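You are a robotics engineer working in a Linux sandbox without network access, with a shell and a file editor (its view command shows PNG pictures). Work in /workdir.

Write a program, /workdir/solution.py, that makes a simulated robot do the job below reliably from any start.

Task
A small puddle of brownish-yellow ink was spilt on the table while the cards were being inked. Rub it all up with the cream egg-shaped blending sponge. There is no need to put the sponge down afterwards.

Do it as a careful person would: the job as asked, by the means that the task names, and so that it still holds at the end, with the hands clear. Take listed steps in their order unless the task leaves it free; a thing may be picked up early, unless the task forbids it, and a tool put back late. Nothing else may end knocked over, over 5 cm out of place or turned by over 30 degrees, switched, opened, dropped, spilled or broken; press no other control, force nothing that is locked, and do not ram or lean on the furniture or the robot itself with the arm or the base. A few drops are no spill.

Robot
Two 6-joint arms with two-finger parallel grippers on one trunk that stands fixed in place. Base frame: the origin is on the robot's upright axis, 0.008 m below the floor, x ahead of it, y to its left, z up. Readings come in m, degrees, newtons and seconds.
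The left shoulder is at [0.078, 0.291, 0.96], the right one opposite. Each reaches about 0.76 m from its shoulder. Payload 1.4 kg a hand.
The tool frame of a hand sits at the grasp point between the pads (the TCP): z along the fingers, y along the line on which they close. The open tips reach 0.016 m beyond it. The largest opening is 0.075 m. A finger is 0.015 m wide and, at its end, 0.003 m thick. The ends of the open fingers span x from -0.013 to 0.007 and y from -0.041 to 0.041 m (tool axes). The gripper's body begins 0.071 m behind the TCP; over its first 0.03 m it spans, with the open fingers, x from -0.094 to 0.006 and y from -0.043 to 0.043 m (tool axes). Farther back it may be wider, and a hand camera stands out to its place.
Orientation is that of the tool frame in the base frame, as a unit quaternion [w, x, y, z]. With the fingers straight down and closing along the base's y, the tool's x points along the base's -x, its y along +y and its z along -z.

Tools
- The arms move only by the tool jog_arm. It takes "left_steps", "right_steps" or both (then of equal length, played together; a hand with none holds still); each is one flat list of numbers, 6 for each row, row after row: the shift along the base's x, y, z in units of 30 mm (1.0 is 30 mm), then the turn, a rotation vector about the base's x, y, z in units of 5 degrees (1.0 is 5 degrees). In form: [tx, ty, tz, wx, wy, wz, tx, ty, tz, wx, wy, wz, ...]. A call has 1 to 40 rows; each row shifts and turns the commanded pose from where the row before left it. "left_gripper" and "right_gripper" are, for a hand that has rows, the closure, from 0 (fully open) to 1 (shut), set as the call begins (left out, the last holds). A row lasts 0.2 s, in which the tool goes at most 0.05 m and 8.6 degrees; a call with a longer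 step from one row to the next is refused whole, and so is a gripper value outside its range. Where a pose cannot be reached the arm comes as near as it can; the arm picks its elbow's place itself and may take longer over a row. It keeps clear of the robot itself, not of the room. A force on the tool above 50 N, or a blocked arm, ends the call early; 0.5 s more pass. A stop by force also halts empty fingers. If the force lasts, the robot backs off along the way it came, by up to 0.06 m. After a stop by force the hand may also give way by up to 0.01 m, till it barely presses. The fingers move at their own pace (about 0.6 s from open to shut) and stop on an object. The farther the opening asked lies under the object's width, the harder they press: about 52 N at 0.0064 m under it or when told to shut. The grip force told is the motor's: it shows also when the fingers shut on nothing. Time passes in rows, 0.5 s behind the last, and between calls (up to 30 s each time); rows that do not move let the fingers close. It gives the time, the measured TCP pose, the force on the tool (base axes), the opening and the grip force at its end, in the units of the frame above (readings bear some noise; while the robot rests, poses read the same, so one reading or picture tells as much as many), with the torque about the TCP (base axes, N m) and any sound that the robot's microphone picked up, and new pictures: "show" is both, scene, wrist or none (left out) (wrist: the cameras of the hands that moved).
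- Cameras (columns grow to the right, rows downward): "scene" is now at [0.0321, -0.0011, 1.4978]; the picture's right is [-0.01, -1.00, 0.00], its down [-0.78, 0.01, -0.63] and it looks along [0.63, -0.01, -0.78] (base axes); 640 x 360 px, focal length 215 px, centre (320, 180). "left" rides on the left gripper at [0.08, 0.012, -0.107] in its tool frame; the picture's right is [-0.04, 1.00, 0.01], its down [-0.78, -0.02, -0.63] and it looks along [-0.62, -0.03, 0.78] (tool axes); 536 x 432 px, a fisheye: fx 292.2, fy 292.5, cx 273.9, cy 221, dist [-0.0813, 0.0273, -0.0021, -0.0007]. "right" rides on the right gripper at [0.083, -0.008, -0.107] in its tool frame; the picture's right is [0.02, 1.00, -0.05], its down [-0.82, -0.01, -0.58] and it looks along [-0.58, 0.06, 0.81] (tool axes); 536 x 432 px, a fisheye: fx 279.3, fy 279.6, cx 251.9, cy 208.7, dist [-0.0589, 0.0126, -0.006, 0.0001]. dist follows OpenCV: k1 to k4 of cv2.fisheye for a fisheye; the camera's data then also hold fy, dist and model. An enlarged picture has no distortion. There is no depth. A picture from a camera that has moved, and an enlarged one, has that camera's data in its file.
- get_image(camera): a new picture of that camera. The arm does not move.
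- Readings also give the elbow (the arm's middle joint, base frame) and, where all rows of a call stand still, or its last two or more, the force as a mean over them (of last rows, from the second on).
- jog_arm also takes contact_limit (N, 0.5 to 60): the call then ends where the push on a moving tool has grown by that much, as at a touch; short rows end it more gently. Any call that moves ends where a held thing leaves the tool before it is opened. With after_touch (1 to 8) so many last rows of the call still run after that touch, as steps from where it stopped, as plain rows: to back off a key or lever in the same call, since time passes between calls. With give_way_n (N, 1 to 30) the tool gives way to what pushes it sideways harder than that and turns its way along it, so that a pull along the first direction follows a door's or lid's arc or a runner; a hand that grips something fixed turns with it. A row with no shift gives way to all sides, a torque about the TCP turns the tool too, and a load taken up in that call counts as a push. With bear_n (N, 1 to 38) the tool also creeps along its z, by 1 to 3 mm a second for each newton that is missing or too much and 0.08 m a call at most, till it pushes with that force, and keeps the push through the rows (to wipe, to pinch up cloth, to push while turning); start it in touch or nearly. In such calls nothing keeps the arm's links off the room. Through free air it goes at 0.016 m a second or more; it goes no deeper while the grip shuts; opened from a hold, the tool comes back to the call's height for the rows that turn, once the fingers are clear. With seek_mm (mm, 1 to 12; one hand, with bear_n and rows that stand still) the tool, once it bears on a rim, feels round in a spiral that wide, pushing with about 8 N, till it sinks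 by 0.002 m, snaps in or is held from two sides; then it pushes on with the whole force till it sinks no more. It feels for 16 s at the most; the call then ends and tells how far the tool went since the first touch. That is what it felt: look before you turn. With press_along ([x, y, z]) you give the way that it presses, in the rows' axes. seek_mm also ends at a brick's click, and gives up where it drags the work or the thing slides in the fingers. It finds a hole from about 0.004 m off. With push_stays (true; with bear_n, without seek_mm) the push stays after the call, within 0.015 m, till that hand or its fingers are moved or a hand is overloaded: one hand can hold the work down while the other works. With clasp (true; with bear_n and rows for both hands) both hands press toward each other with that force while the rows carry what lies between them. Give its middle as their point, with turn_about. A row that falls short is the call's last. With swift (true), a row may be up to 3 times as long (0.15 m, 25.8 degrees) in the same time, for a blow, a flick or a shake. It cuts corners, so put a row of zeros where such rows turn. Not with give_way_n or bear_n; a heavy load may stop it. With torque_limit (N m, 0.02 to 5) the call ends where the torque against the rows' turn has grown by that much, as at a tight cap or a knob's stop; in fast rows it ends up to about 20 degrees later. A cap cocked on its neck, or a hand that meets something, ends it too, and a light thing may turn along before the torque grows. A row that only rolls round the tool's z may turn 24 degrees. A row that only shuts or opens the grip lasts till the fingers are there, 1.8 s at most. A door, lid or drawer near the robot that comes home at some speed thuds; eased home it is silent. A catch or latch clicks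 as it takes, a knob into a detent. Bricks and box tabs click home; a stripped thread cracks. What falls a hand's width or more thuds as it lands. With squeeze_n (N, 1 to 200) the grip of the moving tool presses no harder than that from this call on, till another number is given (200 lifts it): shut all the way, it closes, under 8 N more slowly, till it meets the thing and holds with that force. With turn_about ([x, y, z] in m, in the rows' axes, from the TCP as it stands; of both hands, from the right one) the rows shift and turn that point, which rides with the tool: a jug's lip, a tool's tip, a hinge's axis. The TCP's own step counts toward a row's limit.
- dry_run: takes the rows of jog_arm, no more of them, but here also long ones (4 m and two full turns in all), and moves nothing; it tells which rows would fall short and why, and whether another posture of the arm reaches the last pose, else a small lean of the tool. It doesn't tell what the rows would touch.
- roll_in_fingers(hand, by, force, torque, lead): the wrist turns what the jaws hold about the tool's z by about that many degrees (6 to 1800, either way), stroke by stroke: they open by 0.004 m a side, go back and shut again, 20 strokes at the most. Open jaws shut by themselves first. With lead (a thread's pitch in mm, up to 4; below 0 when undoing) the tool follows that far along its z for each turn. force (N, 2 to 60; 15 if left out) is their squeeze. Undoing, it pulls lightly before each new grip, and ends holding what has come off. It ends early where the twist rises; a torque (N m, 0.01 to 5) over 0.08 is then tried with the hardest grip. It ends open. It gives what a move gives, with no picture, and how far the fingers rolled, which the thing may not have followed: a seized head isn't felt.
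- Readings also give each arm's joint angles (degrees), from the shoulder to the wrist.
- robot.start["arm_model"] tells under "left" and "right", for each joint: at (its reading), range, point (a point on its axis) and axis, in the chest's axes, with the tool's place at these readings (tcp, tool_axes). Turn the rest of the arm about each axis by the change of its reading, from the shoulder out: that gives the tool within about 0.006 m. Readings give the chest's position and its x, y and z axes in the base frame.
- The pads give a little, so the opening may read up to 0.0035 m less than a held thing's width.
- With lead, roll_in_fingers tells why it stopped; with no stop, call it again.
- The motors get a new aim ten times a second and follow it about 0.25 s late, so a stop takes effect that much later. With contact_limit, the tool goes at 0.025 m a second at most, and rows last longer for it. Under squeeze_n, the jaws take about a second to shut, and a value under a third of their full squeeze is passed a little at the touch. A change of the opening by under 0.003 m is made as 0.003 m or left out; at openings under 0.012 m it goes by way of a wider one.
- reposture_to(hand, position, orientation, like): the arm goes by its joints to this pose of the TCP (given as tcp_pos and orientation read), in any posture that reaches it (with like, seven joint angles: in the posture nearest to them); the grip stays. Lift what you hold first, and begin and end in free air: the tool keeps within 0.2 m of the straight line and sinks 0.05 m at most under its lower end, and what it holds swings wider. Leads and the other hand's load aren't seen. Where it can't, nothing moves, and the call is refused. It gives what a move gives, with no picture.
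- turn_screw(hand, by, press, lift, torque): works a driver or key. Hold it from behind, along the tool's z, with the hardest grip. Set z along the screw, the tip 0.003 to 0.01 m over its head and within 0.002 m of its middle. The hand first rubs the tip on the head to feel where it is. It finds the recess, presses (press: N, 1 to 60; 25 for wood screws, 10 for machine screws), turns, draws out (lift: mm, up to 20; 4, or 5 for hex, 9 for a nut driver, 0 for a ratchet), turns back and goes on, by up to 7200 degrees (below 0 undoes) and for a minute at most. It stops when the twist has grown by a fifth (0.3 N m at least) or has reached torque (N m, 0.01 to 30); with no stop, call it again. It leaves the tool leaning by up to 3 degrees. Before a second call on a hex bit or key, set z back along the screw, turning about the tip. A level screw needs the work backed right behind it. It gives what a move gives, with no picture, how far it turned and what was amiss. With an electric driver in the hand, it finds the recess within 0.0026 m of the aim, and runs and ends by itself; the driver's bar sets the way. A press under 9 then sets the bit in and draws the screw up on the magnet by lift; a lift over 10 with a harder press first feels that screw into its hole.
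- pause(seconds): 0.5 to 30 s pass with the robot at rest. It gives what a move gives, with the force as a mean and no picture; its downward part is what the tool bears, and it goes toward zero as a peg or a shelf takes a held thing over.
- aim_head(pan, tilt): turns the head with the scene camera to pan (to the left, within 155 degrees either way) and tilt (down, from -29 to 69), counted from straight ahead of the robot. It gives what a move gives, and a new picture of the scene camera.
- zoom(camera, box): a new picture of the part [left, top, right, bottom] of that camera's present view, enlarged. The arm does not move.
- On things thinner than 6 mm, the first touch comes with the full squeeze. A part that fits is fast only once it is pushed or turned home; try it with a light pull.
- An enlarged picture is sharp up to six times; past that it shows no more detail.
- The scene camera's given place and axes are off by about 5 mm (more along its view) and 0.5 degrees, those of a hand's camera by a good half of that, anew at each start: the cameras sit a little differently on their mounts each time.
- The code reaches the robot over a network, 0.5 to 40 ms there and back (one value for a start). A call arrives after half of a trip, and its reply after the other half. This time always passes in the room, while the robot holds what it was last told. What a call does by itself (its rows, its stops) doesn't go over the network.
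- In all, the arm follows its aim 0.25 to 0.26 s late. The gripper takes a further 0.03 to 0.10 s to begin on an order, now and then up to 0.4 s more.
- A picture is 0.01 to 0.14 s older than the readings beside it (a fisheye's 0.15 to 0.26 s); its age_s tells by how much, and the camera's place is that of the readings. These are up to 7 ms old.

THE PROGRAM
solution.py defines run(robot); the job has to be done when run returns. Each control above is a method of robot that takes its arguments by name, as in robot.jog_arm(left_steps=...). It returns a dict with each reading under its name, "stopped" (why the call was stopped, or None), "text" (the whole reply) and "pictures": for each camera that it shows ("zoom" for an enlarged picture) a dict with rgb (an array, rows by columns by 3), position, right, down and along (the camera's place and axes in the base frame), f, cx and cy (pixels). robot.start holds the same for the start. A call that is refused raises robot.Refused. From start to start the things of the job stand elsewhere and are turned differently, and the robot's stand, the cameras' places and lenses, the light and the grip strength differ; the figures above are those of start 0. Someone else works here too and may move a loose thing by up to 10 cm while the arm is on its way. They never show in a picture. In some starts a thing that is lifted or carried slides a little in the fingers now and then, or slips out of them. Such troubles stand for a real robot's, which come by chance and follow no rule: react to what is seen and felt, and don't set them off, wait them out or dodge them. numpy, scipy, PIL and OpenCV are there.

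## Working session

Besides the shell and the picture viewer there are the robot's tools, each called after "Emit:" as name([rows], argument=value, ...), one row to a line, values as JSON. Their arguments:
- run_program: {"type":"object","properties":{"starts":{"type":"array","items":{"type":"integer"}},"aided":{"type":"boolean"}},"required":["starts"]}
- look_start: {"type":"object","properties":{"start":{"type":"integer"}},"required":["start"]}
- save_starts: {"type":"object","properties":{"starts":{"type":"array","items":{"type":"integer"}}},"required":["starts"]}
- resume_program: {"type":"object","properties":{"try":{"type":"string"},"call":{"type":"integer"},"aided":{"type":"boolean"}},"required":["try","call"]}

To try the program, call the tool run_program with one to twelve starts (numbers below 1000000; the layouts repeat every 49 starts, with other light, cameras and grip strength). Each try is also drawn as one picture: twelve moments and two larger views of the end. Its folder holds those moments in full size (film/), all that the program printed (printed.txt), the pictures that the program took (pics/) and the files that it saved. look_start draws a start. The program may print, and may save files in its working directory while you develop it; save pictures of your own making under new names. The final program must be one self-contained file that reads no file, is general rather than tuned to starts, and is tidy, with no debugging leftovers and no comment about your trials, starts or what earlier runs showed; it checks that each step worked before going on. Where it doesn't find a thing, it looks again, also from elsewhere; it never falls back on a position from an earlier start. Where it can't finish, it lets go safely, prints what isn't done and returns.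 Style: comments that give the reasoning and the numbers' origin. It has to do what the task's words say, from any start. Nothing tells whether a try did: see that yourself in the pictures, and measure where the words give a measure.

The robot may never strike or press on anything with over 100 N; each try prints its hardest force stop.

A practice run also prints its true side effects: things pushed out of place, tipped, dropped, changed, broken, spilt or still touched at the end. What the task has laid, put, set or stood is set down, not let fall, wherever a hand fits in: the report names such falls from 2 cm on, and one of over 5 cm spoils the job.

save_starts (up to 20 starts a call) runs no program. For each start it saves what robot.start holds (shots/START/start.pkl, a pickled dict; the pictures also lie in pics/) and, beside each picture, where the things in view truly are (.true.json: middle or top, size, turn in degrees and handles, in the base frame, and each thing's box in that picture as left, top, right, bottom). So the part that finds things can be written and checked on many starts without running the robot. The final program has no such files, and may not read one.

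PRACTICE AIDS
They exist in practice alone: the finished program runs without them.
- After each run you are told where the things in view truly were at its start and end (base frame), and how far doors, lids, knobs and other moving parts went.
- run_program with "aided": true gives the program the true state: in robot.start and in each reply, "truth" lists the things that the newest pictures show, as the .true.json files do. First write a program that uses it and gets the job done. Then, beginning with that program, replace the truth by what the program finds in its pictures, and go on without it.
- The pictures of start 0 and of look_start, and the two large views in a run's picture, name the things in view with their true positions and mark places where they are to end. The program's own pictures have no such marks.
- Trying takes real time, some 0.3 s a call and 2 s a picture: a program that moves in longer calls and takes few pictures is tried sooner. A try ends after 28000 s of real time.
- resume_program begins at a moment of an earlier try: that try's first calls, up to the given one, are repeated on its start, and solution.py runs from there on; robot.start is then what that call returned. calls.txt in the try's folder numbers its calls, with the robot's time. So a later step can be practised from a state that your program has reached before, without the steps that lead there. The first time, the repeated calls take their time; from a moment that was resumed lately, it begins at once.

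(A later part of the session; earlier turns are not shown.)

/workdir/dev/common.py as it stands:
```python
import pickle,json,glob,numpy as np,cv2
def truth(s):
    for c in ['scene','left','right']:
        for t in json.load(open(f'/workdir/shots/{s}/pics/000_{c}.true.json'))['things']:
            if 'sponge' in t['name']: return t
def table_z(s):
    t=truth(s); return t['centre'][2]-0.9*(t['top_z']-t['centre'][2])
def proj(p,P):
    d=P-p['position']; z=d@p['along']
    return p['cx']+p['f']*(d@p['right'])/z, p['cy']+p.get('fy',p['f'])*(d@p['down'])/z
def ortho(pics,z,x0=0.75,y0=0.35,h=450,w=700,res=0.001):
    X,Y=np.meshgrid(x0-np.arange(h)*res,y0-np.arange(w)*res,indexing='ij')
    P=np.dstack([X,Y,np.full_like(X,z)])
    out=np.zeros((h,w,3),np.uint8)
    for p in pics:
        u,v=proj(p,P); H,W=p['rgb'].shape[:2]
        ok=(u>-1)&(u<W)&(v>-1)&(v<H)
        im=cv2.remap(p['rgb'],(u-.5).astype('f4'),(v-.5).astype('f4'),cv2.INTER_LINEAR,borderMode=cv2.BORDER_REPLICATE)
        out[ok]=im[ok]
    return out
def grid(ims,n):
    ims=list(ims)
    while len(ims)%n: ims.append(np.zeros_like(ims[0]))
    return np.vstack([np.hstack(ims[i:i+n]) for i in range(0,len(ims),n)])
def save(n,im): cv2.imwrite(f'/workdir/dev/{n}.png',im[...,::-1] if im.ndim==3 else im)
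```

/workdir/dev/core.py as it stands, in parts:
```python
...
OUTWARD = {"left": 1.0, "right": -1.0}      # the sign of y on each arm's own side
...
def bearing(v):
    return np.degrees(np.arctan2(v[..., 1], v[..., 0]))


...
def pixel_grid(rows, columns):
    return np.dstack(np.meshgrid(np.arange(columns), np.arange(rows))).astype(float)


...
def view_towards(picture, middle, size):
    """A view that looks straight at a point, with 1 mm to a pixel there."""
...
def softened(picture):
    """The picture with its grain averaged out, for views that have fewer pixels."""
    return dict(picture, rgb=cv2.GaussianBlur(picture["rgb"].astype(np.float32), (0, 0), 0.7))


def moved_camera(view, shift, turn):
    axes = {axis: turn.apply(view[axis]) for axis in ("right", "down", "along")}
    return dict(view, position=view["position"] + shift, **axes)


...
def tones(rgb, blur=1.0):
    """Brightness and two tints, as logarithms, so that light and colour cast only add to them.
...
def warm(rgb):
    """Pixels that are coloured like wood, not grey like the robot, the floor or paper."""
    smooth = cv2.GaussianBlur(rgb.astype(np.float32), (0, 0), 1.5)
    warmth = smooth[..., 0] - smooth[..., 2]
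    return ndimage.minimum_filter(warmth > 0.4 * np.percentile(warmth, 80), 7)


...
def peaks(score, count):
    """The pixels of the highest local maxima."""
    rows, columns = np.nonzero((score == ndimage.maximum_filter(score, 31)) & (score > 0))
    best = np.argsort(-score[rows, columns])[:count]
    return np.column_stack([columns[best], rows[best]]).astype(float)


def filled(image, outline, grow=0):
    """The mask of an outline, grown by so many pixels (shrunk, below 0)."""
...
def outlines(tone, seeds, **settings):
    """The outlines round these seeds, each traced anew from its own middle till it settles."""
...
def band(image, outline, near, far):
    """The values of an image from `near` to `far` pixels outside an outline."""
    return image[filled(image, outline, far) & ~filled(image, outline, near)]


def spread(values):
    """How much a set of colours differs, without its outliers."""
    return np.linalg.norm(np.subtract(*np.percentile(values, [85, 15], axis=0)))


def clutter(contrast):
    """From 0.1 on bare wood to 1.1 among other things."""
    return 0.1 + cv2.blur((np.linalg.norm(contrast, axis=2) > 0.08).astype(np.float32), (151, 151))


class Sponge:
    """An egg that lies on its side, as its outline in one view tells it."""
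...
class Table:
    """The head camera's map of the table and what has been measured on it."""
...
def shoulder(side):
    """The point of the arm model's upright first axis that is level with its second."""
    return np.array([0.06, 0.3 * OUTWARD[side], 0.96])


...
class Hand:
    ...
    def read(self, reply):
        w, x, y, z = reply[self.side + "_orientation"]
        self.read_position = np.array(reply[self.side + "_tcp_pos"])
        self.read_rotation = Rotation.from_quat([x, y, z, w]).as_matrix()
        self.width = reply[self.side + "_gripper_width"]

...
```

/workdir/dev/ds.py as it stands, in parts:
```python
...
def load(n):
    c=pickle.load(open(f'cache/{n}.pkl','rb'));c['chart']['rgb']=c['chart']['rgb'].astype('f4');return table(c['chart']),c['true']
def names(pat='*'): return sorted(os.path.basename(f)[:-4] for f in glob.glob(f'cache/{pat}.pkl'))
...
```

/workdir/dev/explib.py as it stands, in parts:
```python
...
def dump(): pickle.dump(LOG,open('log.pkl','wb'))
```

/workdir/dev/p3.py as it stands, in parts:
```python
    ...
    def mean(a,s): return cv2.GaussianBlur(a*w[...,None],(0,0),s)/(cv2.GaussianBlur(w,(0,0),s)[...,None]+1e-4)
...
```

```bash
cd /workdir/dev && cat > t18.py <<'E'
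import ds,sys
from common import *
from core import *
from multiprocessing import Pool
np.set_printoptions(precision=3,suppress=True,linewidth=200)
ST=float(sys.argv[1]);HULL=int(sys.argv[2])
K='r sl rg edge pale shadow spread crowd score white err dyaw'.split()
def f(n):
    t,_=ds.load(n);L=int(n.split('_')[1])%49;tr=truth(L)
    tone,contrast,view=t.tone,t.contrast,t.chart
    pale = cv2.GaussianBlur(contrast[..., :2].sum(axis=2), (0, 0), 6)
    seeds = peaks(pale / clutter(contrast), 16);out=[]
    c=np.array(tr['corners'])[:,:2];ax=np.linalg.svd(c-c.mean(0))[2][0]
    for outline, edges in outlines(tone, seeds, clear_edge=0.08, stiffness=ST):
        t.heights=[]
        if HULL:
            h=cv2.convexHull(outline.astype('f4'))[:,0];h=np.vstack([h,h[:1]]);s=np.r_[0,np.linalg.norm(np.diff(h,axis=0),axis=1).cumsum()];q=np.linspace(0,s[-1],72,endpoint=False)
            outline=np.column_stack([np.interp(q,s,h[:,i]) for i in (0,1)])
        sponge = Sponge(view, outline, t)
        inside = filled(tone, outline, -3)
        paleness = np.percentile(contrast[inside][:, :2].sum(axis=1), 75)
        shadow = -np.percentile(band(contrast[..., 0], outline, 1, 6), 8)
        edge = np.percentile(edges, 20)
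        crowd = np.percentile(np.linalg.norm(band(contrast, outline, 10, 25), axis=1), 75)
        score = min(edge, 0.3) * min(shadow, 0.5) / (sponge.raggedness + 0.02) / (crowd + 0.1)
        r=sponge.radius;t.heights=[table_z(L)]
        u,v=outline.mean(0).astype(int);im=np.ascontiguousarray(view['rgb'].astype('u1'));cv2.polylines(im,[outline.round().astype('i4')],True,(0,255,0),1)
        out.append((n,[r*1000,sponge.slimness,sponge.raggedness,edge,paleness,shadow,spread(tone[inside]),crowd,score,np.median(view['rgb'][inside][:,1]),np.linalg.norm(sponge.middle-tr['centre'])*1000,abs((sponge.heading-bearing(ax)+90)%180-90)],cv2.getRectSubPix(im,(90,90),(int(u),int(v)))))
    return out
with Pool(2) as p: R=[x for o in p.map(f,ds.names()) for x in o]
T=[x for x in R if x[1][10]<25];F=[x for x in R if x[1][10]>=25]
print(len({x[0] for x in T}),'of',len(ds.names()),K);print(np.percentile([x[1] for x in T],[0,5,50,95,100],axis=0))
F=[x for x in F if 13<x[1][0]<29 and x[1][1]<1.8 and x[1][2]<.1 and x[1][3]>.06 and x[1][5]>.1];F.sort(key=lambda x:-x[1][8])
for x in F[:int(sys.argv[3])]: print(x[0],np.array(x[1][:10]))
T.sort(key=lambda x:-x[1][2])
save('a',cv2.resize(grid([x[2] for x in T[:24]+F[:24]],12),None,fx=1.2,fy=1.2))
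E
python t18.py .03 0 8; python t18.py .03 1 0;python t18.py .1 0 8
```

```text
74 of 74 ['r', 'sl', 'rg', 'edge', 'pale', 'shadow', 'spread', 'crowd', 'score', 'white', 'err', 'dyaw']
[[ 16.776   1.14    0.022   0.145   0.393   0.383   0.123   0.059   3.754 105.      1.099   0.284]
 [ 17.098   1.196   0.026   0.203   0.488   0.434   0.133   0.062   8.577 112.2     2.063   0.864]
 [ 19.148   1.346   0.036   0.297   0.663   0.621   0.316   0.086  12.472 141.      7.181   5.438]
 [ 24.008   1.427   0.046   0.44    1.361   0.995   0.598   0.13   17.876 164.     14.83   13.349]
 [ 24.246   1.435   0.075   0.555   1.549   1.042   0.687   0.234  19.322 192.     17.423  15.56 ]]
016_204 [ 28.446   1.039   0.013   0.335   0.672   0.382   0.008   0.083  19.2   255.   ]
016_204 [ 27.741   1.072   0.014   0.312   0.675   0.385   0.007   0.085  18.112 255.   ]
000_16 [ 28.264   1.02    0.012   0.279   0.491   0.375   0.021   0.099  16.562 252.   ]
000_16 [ 28.191   1.029   0.014   0.274   0.489   0.374   0.021   0.099  15.073 252.   ]
000_8 [ 28.661   1.026   0.015   0.286   0.471   0.301   0.01    0.099  12.307 245.   ]
000_8 [ 28.686   1.02    0.015   0.28    0.469   0.3     0.009   0.098  12.208 245.   ]
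015_212 [ 27.786   1.041   0.016   0.251   0.498   0.307   0.021   0.093  11.046 240.   ]
013_137 [ 28.792   1.007   0.013   0.303   0.871   0.422   0.078   0.247  10.92  233.   ]
74 of 74 ['r', 'sl', 'rg', 'edge', 'pale', 'shadow', 'spread', 'crowd', 'score', 'white', 'err', 'dyaw']
[[ 16.956   1.133   0.02    0.145   0.393   0.378   0.123   0.059   4.251 105.      1.063   0.094]
 [ 17.26    1.182   0.023   0.203   0.489   0.42    0.132   0.061   9.213 112.2     2.21    0.913]
 [ 19.363   1.342   0.033   0.297   0.663   0.628   0.313   0.085  13.407 141.      7.21    5.931]
 [ 24.126   1.417   0.04    0.44    1.361   0.988   0.6     0.132  19.092 164.     14.892  13.029]
 [ 24.309   1.432   0.064   0.555   1.551   1.038   0.69    0.232  20.49  191.5    17.255  16.552]]
73 of 74 ['r', 'sl', 'rg', 'edge', 'pale', 'shadow', 'spread', 'crowd', 'score', 'white', 'err', 'dyaw']
[[ 16.829   1.101   0.022   0.118   0.397   0.279   0.113   0.06    1.749 105.      1.019   0.316]
 [ 17.163   1.163   0.026   0.167   0.494   0.417   0.128   0.063   7.394 112.      2.066   1.17 ]
 [ 19.284   1.322   0.033   0.29    0.666   0.615   0.312   0.087  13.159 141.      7.084   5.992]
 [ 24.098   1.419   0.043   0.413   1.362   0.944   0.596   0.136  17.506 164.     14.276  14.28 ]
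 [ 24.354   1.429   0.056   0.552   1.55    1.04    0.675   0.234  20.833 192.     17.749  60.328]]
016_204 [ 27.594   1.089   0.013   0.28    0.663   0.381   0.007   0.087  17.482 255.   ]
016_204 [ 26.763   1.133   0.016   0.278   0.666   0.384   0.007   0.09   15.733 255.   ]
000_6 [ 20.204   1.573   0.069   0.325   1.105   0.372   0.019   0.044   8.691 238.   ]
012_73 [ 21.855   1.441   0.056   0.281   0.745   0.405   0.023   0.073   8.629 255.   ]
000_8 [ 27.546   1.084   0.016   0.209   0.459   0.293   0.008   0.101   8.397 245.   ]
013_137 [ 27.147   1.103   0.019   0.254   0.819   0.431   0.076   0.244   8.088 233.   ]
016_201 [ 26.361   1.128   0.015   0.267   0.76    0.391   0.052   0.277   7.914 246.   ]
000_7 [ 27.02    1.075   0.014   0.288   0.887   0.504   0.037   0.443   7.806 254.   ]
```

View /workdir/dev/a.png

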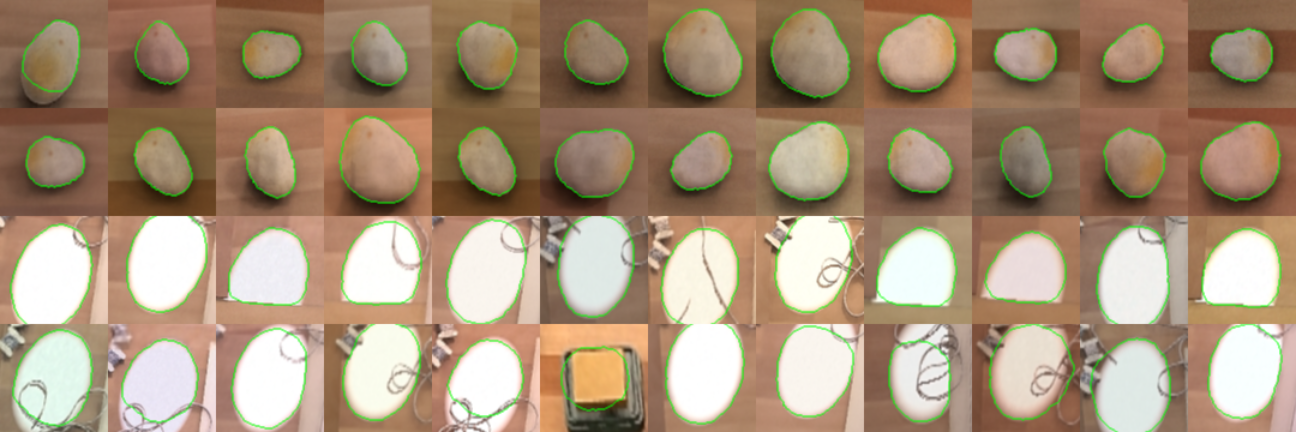

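```bash
cd /workdir/dev && sed -e "s/np.median(view\['rgb'\]\[inside\]\[:,1\])/np.subtract(*np.percentile(tone[inside][:,0],[95,50]))/; s/white/upper/; s/x\[1\]\[2\]<.1 and/x[1][2]<.12 and x[1][9]>.02 and/; s/T.sort(key=lambda x:-x\[1\]\[2\])/T.sort(key=lambda x:x[1][8])/" t18.py > t19.py; python t19.py .03 0 24
```

```text
74 of 74 ['r', 'sl', 'rg', 'edge', 'pale', 'shadow', 'spread', 'crowd', 'score', 'upper', 'err', 'dyaw']
[[16.776  1.14   0.022  0.145  0.393  0.383  0.123  0.059  3.754  0.033  1.099  0.284]
 [17.098  1.196  0.026  0.203  0.488  0.434  0.133  0.062  8.577  0.045  2.063  0.864]
 [19.148  1.346  0.036  0.297  0.663  0.621  0.316  0.086 12.472  0.073  7.181  5.438]
 [24.008  1.427  0.046  0.44   1.361  0.995  0.598  0.13  17.876  0.171 14.83  13.349]
 [24.246  1.435  0.075  0.555  1.549  1.042  0.687  0.234 19.322  0.216 17.423 15.56 ]]
014_154 [28.562  1.027  0.026  0.295  1.085  0.526  0.273  0.406  6.355  0.021]
014_154 [28.53   1.02   0.027  0.286  1.089  0.526  0.26   0.42   5.882  0.021]
012_69 [24.263  1.183  0.047  0.293  0.736  0.274  0.249  0.133  5.182  0.028]
012_69 [20.684  1.268  0.034  0.253  0.729  0.186  0.234  0.126  3.843  0.022]
013_130 [16.402  1.642  0.065  0.203  0.301  0.638  1.109  0.225  3.687  0.729]
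000_9 [16.776  1.413  0.062  0.346  0.972  0.915  0.871  0.482  3.134  0.074]
016_227 [23.413  1.616  0.087  0.325  1.045  0.18   0.091  0.119  2.306  0.023]
000_31 [23.339  1.639  0.082  0.253  1.13   0.267  0.121  0.197  2.229  0.028]
014_154 [23.577  1.667  0.086  0.33   1.014  0.236  0.082  0.211  2.153  0.025]
016_206 [22.78   1.654  0.082  0.331  1.075  0.174  0.091  0.206  1.678  0.025]
000_10 [22.196  1.26   0.089  0.119  0.209  2.475  0.228  0.334  1.258  0.079]
000_21 [17.943  1.68   0.074  0.156  0.648  0.466  0.063  0.576  1.152  0.028]
012_75 [28.222  1.059  0.117  0.332  0.573  0.355  0.072  0.591  1.125  0.061]
000_11 [13.168  1.509  0.079  0.179  0.377  0.141  0.706  0.15   1.02   0.493]
000_3 [17.054  1.735  0.071  0.149  0.499  0.449  0.078  0.654  0.976  0.036]
012_62 [17.856  1.671  0.079  0.124  0.544  0.492  0.081  0.57   0.92   0.042]
012_73 [17.384  1.619  0.093  0.106  0.764  0.434  0.068  0.357  0.89   0.023]
013_132 [19.427  1.596  0.083  0.112  0.561  0.541  0.071  0.56   0.822  0.047]
014_168 [18.018  1.577  0.071  0.121  0.64   0.401  0.054  0.582  0.784  0.029]
012_66 [17.177  1.773  0.08   0.098  0.476  0.512  0.075  0.529  0.782  0.032]
015_217 [17.897  1.617  0.081  0.12   0.666  0.397  0.045  0.539  0.737  0.026]
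000_16 [15.989  1.64   0.088  0.101  0.422  0.745  0.07   0.553  0.714  0.045]
012_75 [15.745  1.79   0.083  0.102  0.446  0.669  0.091  0.611  0.701  0.053]
015_233 [19.067  1.602  0.075  0.066  0.553  0.407  0.052  0.319  0.677  0.021]
```

View /workdir/dev/a.png

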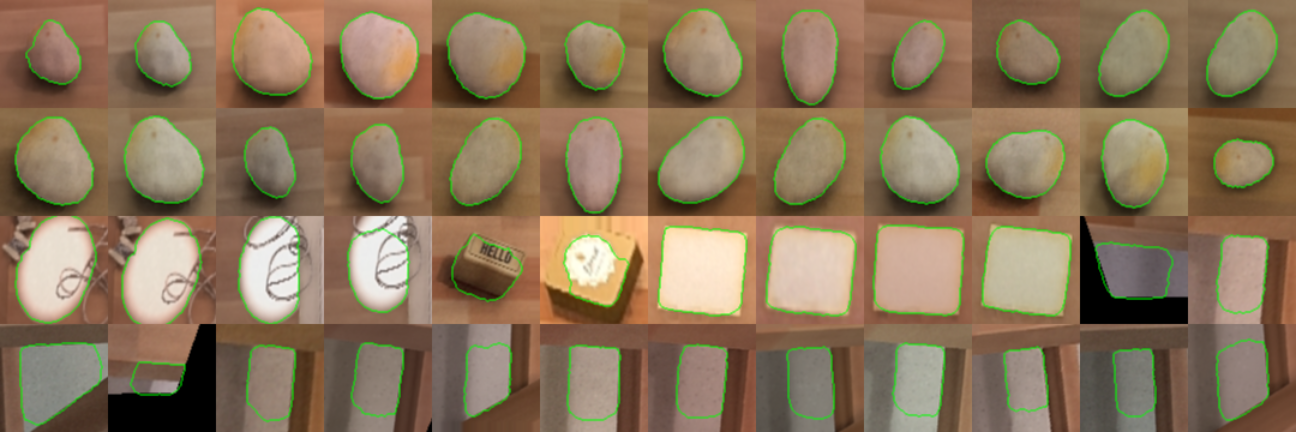

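```bash
cd /workdir/dev && cat > hs.py <<'E'
"""cache of hand views of the sponge, from the debug logs"""
import glob,os,pickle,re,numpy as np,core as C
from scipy.spatial.transform import Rotation
os.makedirs('hcache',exist_ok=True)
vec=lambda s:np.array([float(x) for x in s.split()])
for d in sorted(glob.glob('../runs/0[1-9]*')):
    n=d.split('/')[-1].replace('start','')
    if not os.path.exists(d+'/dbg.txt') or not os.path.exists(d+'/log.pkl') or os.path.exists(f'hcache/{n}.pkl') or n[:3]=='014': continue
    L=pickle.load(open(d+'/log.pkl','rb'));lines=open(d+'/dbg.txt').read().split('\n');out=[];last=None
    for a,b in zip(lines,lines[1:]):
        if ' spot_sponge ' not in b: continue
        i=int(b.split()[0][1:]);k,r=L[i-1][1:];side=k['camera'];p=r['pictures'][side]
        z=float(re.search(r' z (\S+)',a)[1]);sh=vec(re.search(r'shift \[(.*?)\]',a)[1])/1000;tu=Rotation.from_rotvec(vec(re.search(r'turn \[(.*?)\]',a)[1]),degrees=True)
        lever=np.array(r[side+'_tcp_pos'])-p['position'];cam=C.moved_camera(p,sh+lever-tu.apply(lever),tu)
        m=re.search(r'spot_sponge \[(.*?)\]',b);pl=vec(re.search(r'place \[(.*?)\]',a)[1])
        near=vec(m[1]) if m else np.r_[pl[:2],z+.021]
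        v=C.view_towards(C.softened(cam),near,240);v['rgb']=v['rgb'].astype('f2')
        out.append(dict(n=f'{n}#{i}',view=v,z=z,near=near,found=bool(m),h=pl[2]-z))
    pickle.dump(out,open(f'hcache/{n}.pkl','wb'))
E
python hs.py; cat > t20.py <<'E'
import ds,sys
from common import *
from core import *
from multiprocessing import Pool
K='r sl rg edge pale shadow spread crowd speck green reach err'.split()
def cands(n,view,tone,contrast,seeds,t,true):
    out=[];seen=[]
    for outline, edges in outlines(tone, seeds, clear_edge=0.08, stiffness=.03):
        sponge = Sponge(view, outline, t)
        if not .011<sponge.radius<.032 or sponge.raggedness>.13: continue
        inside = filled(tone, outline, -3)
        paleness = np.percentile(contrast[inside][:, :2].sum(axis=1), 75)
        shadow = -np.percentile(band(contrast[..., 0], outline, 1, 6), 8)
        crowd = np.percentile(np.linalg.norm(band(contrast, outline, 10, 25), axis=1), 75)
        speck=np.percentile(np.abs(tone - cv2.GaussianBlur(tone, (0, 0), 3))[..., 0][filled(tone,outline,-6)],95)
        u,v=outline.mean(0).astype(int);im=np.ascontiguousarray(view['rgb'].astype('u1'));cv2.polylines(im,[outline.round().astype('i4')],True,(0,255,0),1)
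        out.append((n,[sponge.radius*1000,sponge.slimness,sponge.raggedness,np.percentile(edges, 20),paleness,shadow,spread(tone[inside]),crowd,speck,np.median(view['rgb'][inside][:,1]),min(np.linalg.norm(sponge.middle-shoulder(s)) for s in OUTWARD),np.linalg.norm(sponge.middle-true)*1000],cv2.getRectSubPix(im,(90,90),(int(u),int(v)))))
    return out
def f(n):
    t,_=ds.load(n);L=int(n.split('_')[1])%49;t.heights=[table_z(L)]
    pale = cv2.GaussianBlur(t.contrast[..., :2].sum(axis=2), (0, 0), 6)
    return cands(n,t.chart,t.tone,t.contrast,peaks(pale / clutter(t.contrast), 16),t,truth(L)['centre'])
def g(c):
    t=Table(None);t.heights=[c['z']];view=dict(c['view'],rgb=c['view']['rgb'].astype('f4'));tone=tones(view['rgb'])
    return cands(c['n'],view,tone,tone-np.median(tone[warm(view['rgb'])],axis=0),pixel_grid(7,7).reshape(-1,2)*24+48,t,c['near'])
if __name__=='__main__':
  with Pool(2) as p:
    A=[x for o in p.map(f,ds.names()) for x in o]
    B=[x for o in p.map(g,[c for h in sorted(glob.glob('hcache/*')) for c in pickle.load(open(h,'rb'))]) for x in o]
  pickle.dump((A,B),open('cands.pkl','wb'))
E
time python t20.py; cat > t21.py <<'E'
from common import *
from t20 import K
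np.set_printoptions(precision=3,suppress=True,linewidth=200)
A,B=pickle.load(open('cands.pkl','rb'));print(K)
for R,lim in((A,25),(B,2)):
    T=[x for x in R if x[1][-1]<lim];F=[x for x in R if x[1][-1]>25]
    print(len({x[0] for x in T}),len({x[0] for x in R}));print(np.percentile([x[1] for x in T],[0,5,50,95,100],axis=0))
    sc=lambda v:min(v[3],.3)*min(v[5],.5)/(v[2]+.02)/(v[7]+.1)
    F=[x for x in F if 16<x[1][0]<26 and x[1][1]<1.7 and x[1][2]<.1 and x[1][3]>.08 and x[1][5]>.12 and x[1][6]>.06];F.sort(key=lambda x:-sc(x[1]))
    for x in F[:12]: print(x[0],np.array(x[1]),'%.1f'%sc(x[1]))
E
python t21.py
```

```text
['r', 'sl', 'rg', 'edge', 'pale', 'shadow', 'spread', 'crowd', 'speck', 'green', 'reach', 'err']
74 74
[[ 18.206   1.14    0.022   0.145   0.393   0.383   0.123   0.059   0.024 105.      0.349   1.099]
 [ 18.693   1.196   0.026   0.203   0.488   0.434   0.133   0.062   0.025 112.2     0.394   2.063]
 [ 19.853   1.346   0.036   0.297   0.663   0.621   0.316   0.086   0.031 141.      0.537   7.181]
 [ 21.532   1.427   0.046   0.44    1.361   0.995   0.598   0.13    0.043 164.      0.595  14.83 ]
 [ 21.66    1.435   0.075   0.555   1.549   1.042   0.687   0.234   0.047 192.      0.638  17.423]]
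012_69 [ 22.248   1.268   0.034   0.253   0.729   0.186   0.234   0.126   0.179 236.      0.752 292.303] 3.8
013_130 [ 17.217   1.642   0.065   0.203   0.301   0.638   1.109   0.225   0.18   63.      0.562 439.619] 3.7
013_137 [ 25.504   1.656   0.087   0.274   0.888   0.245   0.081   0.095   0.008 202.      0.812 406.803] 3.2
000_9 [ 18.126   1.413   0.062   0.346   0.972   0.915   0.871   0.482   0.09  237.5     0.859 604.926] 3.1
012_63 [ 23.104   1.379   0.05    0.25    0.67    0.431   0.074   0.413   0.074 239.      0.693 310.956] 3.0
016_201 [ 25.081   1.661   0.089   0.325   0.949   0.229   0.08    0.143   0.008 225.      0.819 451.981] 2.6
000_10 [ 25.218   1.628   0.087   0.246   0.859   0.199   0.079   0.087   0.007 227.      0.857 391.705] 2.4
013_128 [ 18.133   1.627   0.044   0.295   0.876   0.317   0.193   0.509   0.185 249.      0.792 316.059] 2.4
016_227 [ 25.409   1.616   0.087   0.325   1.045   0.18    0.091   0.119   0.009 228.      0.837 526.48 ] 2.3
000_31 [ 25.329   1.639   0.082   0.253   1.13    0.267   0.121   0.197   0.012 201.      0.837 521.283] 2.2
017_229 [ 20.625   1.336   0.061   0.304   0.91    0.145   0.233   0.144   0.157 254.      0.764 205.502] 2.2
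014_154 [ 25.355   1.667   0.086   0.33    1.014   0.236   0.082   0.211   0.008 173.      0.857 539.672] 2.2
0 0Traceback (most recent call last):
  File "/workdir/dev/hs.py", line 14, in <module>
    lever=np.array(r[side+'_tcp_pos'])-p['position'];cam=C.moved_camera(p,sh+lever-tu.apply(lever),tu)
                   ~^^^^^^^^^^^^^^^^^
KeyError: 'right_tcp_pos'

real	0m15.925s
user	0m28.912s
sys	0m0.788s
Traceback (most recent call last):
  File "/workdir/dev/t21.py", line 7, in <module>
    print(len({x[0] for x in T}),len({x[0] for x in R}));print(np.percentile([x[1] for x in T],[0,5,50,95,100],axis=0))
                                                               ~~~~~~~~~~~~~^^^^^^^^^^^^^^^^^^^^^^^^^^^^^^^^^^^^^^^^^^
IndexError: index -1 is out of bounds for axis 0 with size 0
```

```bash
cd /workdir/dev && sed -i "s/lever=np.array(r\[side+'_tcp_pos'\])/lever=np.array([x[2] for x in L[:i] if x[0]=='jog_arm'][-1][side+'_tcp_pos'])/" hs.py && python hs.py && python t20.py && python t21.py 2>&1 | tail -19
```

```text
014_154 [ 25.355   1.667   0.086   0.33    1.014   0.236   0.082   0.211   0.008 173.      0.857 539.672] 2.2
182 203
[[ 18.134   1.011   0.009   0.033  -0.092   0.232   0.091   0.113   0.019  79.25    0.346   0.028]
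 [ 18.559   1.055   0.017   0.159   0.244   0.358   0.111   0.145   0.023  83.222   0.412   0.279]
 [ 20.444   1.247   0.03    0.284   0.587   0.557   0.238   0.268   0.033 115.312   0.494   0.703]
 [ 21.913   1.367   0.04    0.404   0.885   0.769   0.579   0.532   0.051 149.75    0.625   1.508]
 [ 22.941   1.403   0.089   0.465   1.084   0.94    0.695   0.696   0.068 168.375   0.628   1.999]]
013_136#17 [18.841  1.397  0.075  0.132 -0.791  0.493  0.1    0.167  0.022 48.656  0.511 85.464] 2.6
013_136#17 [18.893  1.441  0.081  0.118 -0.795  0.496  0.102  0.176  0.022 48.5    0.511 84.072] 2.1
013_137#123 [17.653  1.515  0.089  0.22  -0.849  0.635  0.216  0.455  0.016 45.547  0.482 41.751] 1.8
012_73#35 [17.407  1.476  0.081  0.161 -0.62   0.223  0.066  0.107  0.012 55.781  0.521 80.969] 1.7
013_136#17 [18.391  1.588  0.083  0.149 -0.507  0.786  0.14   0.369  0.021 60.469  0.544 44.315] 1.5
012_63#103 [17.78   1.46   0.098  0.196 -0.946  0.63   0.205  0.452  0.016 55.375  0.417 42.162] 1.5
013_136#17 [18.392  1.606  0.082  0.135 -0.513  0.534  0.145  0.357  0.024 60.094  0.546 42.555] 1.5
012_73#35 [17.614  1.685  0.08   0.133 -0.607  0.211  0.077  0.107  0.013 56.062  0.523 79.699] 1.4
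013_116#32 [17.514  1.678  0.081  0.151 -0.738  2.55   0.061  0.479  0.016 64.688  0.44  94.533] 1.3
013_116#35 [16.337  1.69   0.074  0.136 -0.526  0.814  0.081  0.461  0.014 68.25   0.474 66.176] 1.3
013_134#21 [ 25.338   1.44    0.074   0.275   1.157   0.642   0.547   1.038   0.16  151.562   0.808 244.374] 1.3
013_134#21 [ 25.298   1.413   0.077   0.281   1.157   0.64    0.527   1.038   0.154 151.75    0.805 241.099] 1.3
```

```bash
cd /workdir/dev && sed -i "s/ or n\[:3\]=='014'//" hs.py && python hs.py && python t20.py && cat > t22.py <<'E'
from common import *
from t20 import K
np.set_printoptions(precision=2,suppress=True,linewidth=200)
A,B=pickle.load(open('cands.pkl','rb'));print(K)
H=[c for h in sorted(glob.glob('hcache/*')) for c in pickle.load(open(h,'rb'))]
sc=lambda v:min(v[3],.3)*min(v[5],.5)/(v[2]+.02)/(v[7]+.1)
ok=lambda v:17<v[0]<24 and v[1]<1.6 and v[2]<.1 and v[3]>.08 and v[5]>.2 and v[6]>.06 and v[8]<.08 and v[9]<215 and v[4]>-.7
ims=[];good=[]
for c in H:
    C=sorted([x for x in B if x[0]==c['n'] and ok(x[1])],key=lambda x:-sc(x[1]))
    if C and c['found'] and C[0][1][-1]<4 and C[0][1][4]>0 and sc(C[0][1])>2.5: good.append(sc(C[0][1]));continue
    print(len(ims),c['n'],c['found'],'h%.0f'%(c['h']*1000),C and (np.array(C[0][1]),round(float(sc(C[0][1])),1)))
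    im=np.ascontiguousarray(cv2.resize(c['view']['rgb'].astype('u1'),(180,180)))
    if C: im[:60,:60]=cv2.resize(C[0][2],(60,60))
    cv2.putText(im,str(len(ims)),(150,18),0,.6,(255,255,255),2);ims.append(im)
print(len(H),np.percentile(good,[0,5,50]));save('a',grid(ims,8))
E
python t22.py | sed 's/array//; s/  */ /g'
```

```text
['r', 'sl', 'rg', 'edge', 'pale', 'shadow', 'spread', 'crowd', 'speck', 'green', 'reach', 'err']
0 010_16#21 True h30 (([ 18.39, 1.18, 0.02, 0.21, 0.42, 0.74, 0.27, 0.29, 0.06, 118.62, 0.63, 5.77]), 7.5)
1 010_16#37 False h59 (([18.49, 1.34, 0.03, 0.16, 0.52, 0.92, 0.33, 0.42, 0.05, 96.66, 0.63, 8.83]), 2.8)
2 010_16#50 False h35 (([ 18.04, 1.2 , 0.02, 0.22, 0.42, 0.72, 0.24, 0.24, 0.06, 112.06, 0.63, 5.15]), 8.1)
3 010_16#62 False h37 (([ 18.02, 1.19, 0.02, 0.21, 0.42, 0.74, 0.21, 0.23, 0.05, 113. , 0.62, 4.53]), 8.0)
4 010_16#77 False h29 (([18.17, 1.19, 0.01, 0.21, 0.38, 0.78, 0.27, 0.32, 0.06, 97.84, 0.63, 4.42]), 7.3)
5 010_16#88 False h35 (([ 18.13, 1.19, 0.02, 0.23, 0.42, 0.73, 0.24, 0.24, 0.05, 116.06, 0.62, 4.06]), 7.9)
6 010_16#100 True h34 (([ 18.27, 1.18, 0.02, 0.21, 0.43, 0.74, 0.26, 0.26, 0.06, 108.31, 0.62, 4.62]), 8.4)
7 010_21#20 True h38 (([ 20.29, 1.22, 0.02, 0.22, 0.71, 0.62, 0.22, 0.42, 0.06, 121.97, 0.55, 4.99]), 5.5)
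8 010_21#30 True h37 (([ 20.16, 1.27, 0.02, 0.22, 0.7 , 0.67, 0.24, 0.39, 0.05, 115.38, 0.55, 6.22]), 5.1)
9 010_21#39 True h39 (([ 20. , 1.28, 0.02, 0.23, 0.71, 0.69, 0.23, 0.38, 0.04, 109.69, 0.55, 4.59]), 5.3)
10 010_21#49 True h40 (([ 20.13, 1.28, 0.02, 0.22, 0.72, 0.67, 0.23, 0.37, 0.05, 127.19, 0.55, 4.29]), 5.5)
11 010_21#60 True h34 (([ 20.08, 1.26, 0.02, 0.2 , 0.7 , 0.65, 0.25, 0.41, 0.06, 121.47, 0.55, 5.77]), 4.5)
12 010_21#70 True h36 (([ 20.19, 1.27, 0.02, 0.22, 0.75, 0.61, 0.24, 0.4 , 0.05, 123.47, 0.55, 6.49]), 5.3)
13 010_25#19 False h68 (([21.29, 1. , 0.03, 0.13, 0.1 , 0.84, 0.44, 0.31, 0.04, 91.25, 0.61, 6.36]), 3.2)
14 010_25#31 False h66 (([21.46, 1. , 0. , 0.16, 0.11, 0.7 , 0.36, 0.23, 0.03, 96.41, 0.61, 5.72]), 11.7)
15 010_25#42 False h68 (([ 20.84, 1.03, 0.02, 0.16, 0.13, 0.68, 0.35, 0.21, 0.04, 103.25, 0.61, 2.71]), 6.6)
16 010_25#58 True h66 (([21.07, 1.08, 0.03, 0.13, 0.09, 0.83, 0.44, 0.35, 0.04, 95.94, 0.62, 4.65]), 2.9)
17 010_25#62 False h64 (([ 21.06, 1. , 0. , 0.16, 0.13, 0.67, 0.34, 0.18, 0.04, 105. , 0.61, 7.45]), 14.1)
18 011_25#23 False h35 (([20.97, 1.03, 0.01, 0.15, -0.06, 0.7 , 0.34, 0.37, 0.04, 86.88, 0.61, 0.98]), 5.3)
19 011_3#19 False h39 (([20.78, 1.04, 0.01, 0.18, 0.1 , 0.65, 0.37, 0.47, 0.04, 81.25, 0.54, 2.02]), 4.6)
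20 012_66#36 True h82 (([ 19.5 , 1.35, 0.04, 0.3 , 0.89, 0.24, 0.14, 0.41, 0.03, 130.25, 0.42, 0.64]), 2.5)
21 013_121#19 False h43 (([20.53, 1.01, 0.02, 0.15, 0.06, 0.73, 0.38, 0.37, 0.03, 87.94, 0.56, 5.81]), 4.6)
22 014_150#17 False h83 (([ 21.16, 1.05, 0.01, 0.25, 0.38, 0.68, 0.49, 0.24, 0.03, 132.88, 0.54, 37.13]), 11.2)
23 014_150#42 False h44 (([21.55, 1. , 0. , 0.17, 0.11, 0.82, 0.43, 0.4 , 0.04, 90.19, 0.54, 3.82]), 8.6)
24 014_151#17 False h83 (([20.03, 1.2 , 0.03, 0.32, 0.59, 0.64, 0.61, 0.58, 0.04, 98.91, 0.55, 34.68]), 4.8)
25 014_154#17 False h79 (([ 19.34, 1.08, 0.02, 0.25, 0.53, 0.72, 0.47, 0.47, 0.05, 102.5 , 0.39, 100.05]), 5.8)
26 014_156#17 False h85 (([19.42, 1.1 , 0.02, 0.33, 0.39, 0.89, 0.46, 0.36, 0.05, 93. , 0.47, 46.6 ]), 7.6)
27 014_159#15 False h86 (([ 20.61, 1.31, 0.03, 0.18, 0.42, 0.63, 0.18, 0.24, 0.03, 131.12, 0.58, 41.1 ]), 5.3)
28 014_159#22 False h75 (([20.57, 1.23, 0.04, 0.12, 0.13, 0.94, 0.24, 0.34, 0.03, 87.81, 0.58, 8.47]), 2.3)
29 014_159#30 False h83 (([20.32, 1.27, 0.03, 0.1 , 0.09, 0.99, 0.27, 0.35, 0.04, 92.94, 0.58, 8.56]), 2.4)
30 014_159#33 False h35 (([20.59, 1.19, 0.05, 0.2 , -0.02, 1. , 0.2 , 0.73, 0.04, 72.94, 0.58, 7.66]), 1.8)
31 014_159#49 False h36 (([20.44, 1.15, 0.02, 0.18, 0.16, 0.83, 0.26, 0.48, 0.06, 75.69, 0.58, 3.01]), 3.7)
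32 014_159#74 False h38 (([20.61, 1.11, 0.01, 0.16, 0.11, 0.82, 0.18, 0.72, 0.04, 89.69, 0.59, 2. ]), 2.9)
33 014_168#39 True h39 (([19.56, 1.24, 0.03, 0.16, 0.39, 0.94, 0.26, 0.7 , 0.07, 89.16, 0.63, 1.98]), 2.1)
34 014_168#59 False h71 (([20.8 , 1.33, 0.03, 0.22, 0.57, 0.63, 0.28, 0.2 , 0.02, 99. , 0.73, 39.3 ]), 7.7)
35 015_221#19 True h44 (([20.8 , 1.02, 0.01, 0.14, -0.09, 0.72, 0.34, 0.23, 0.05, 85.5 , 0.62, 0.67]), 6.3)
258 [2.56 3.6 7.18]
```

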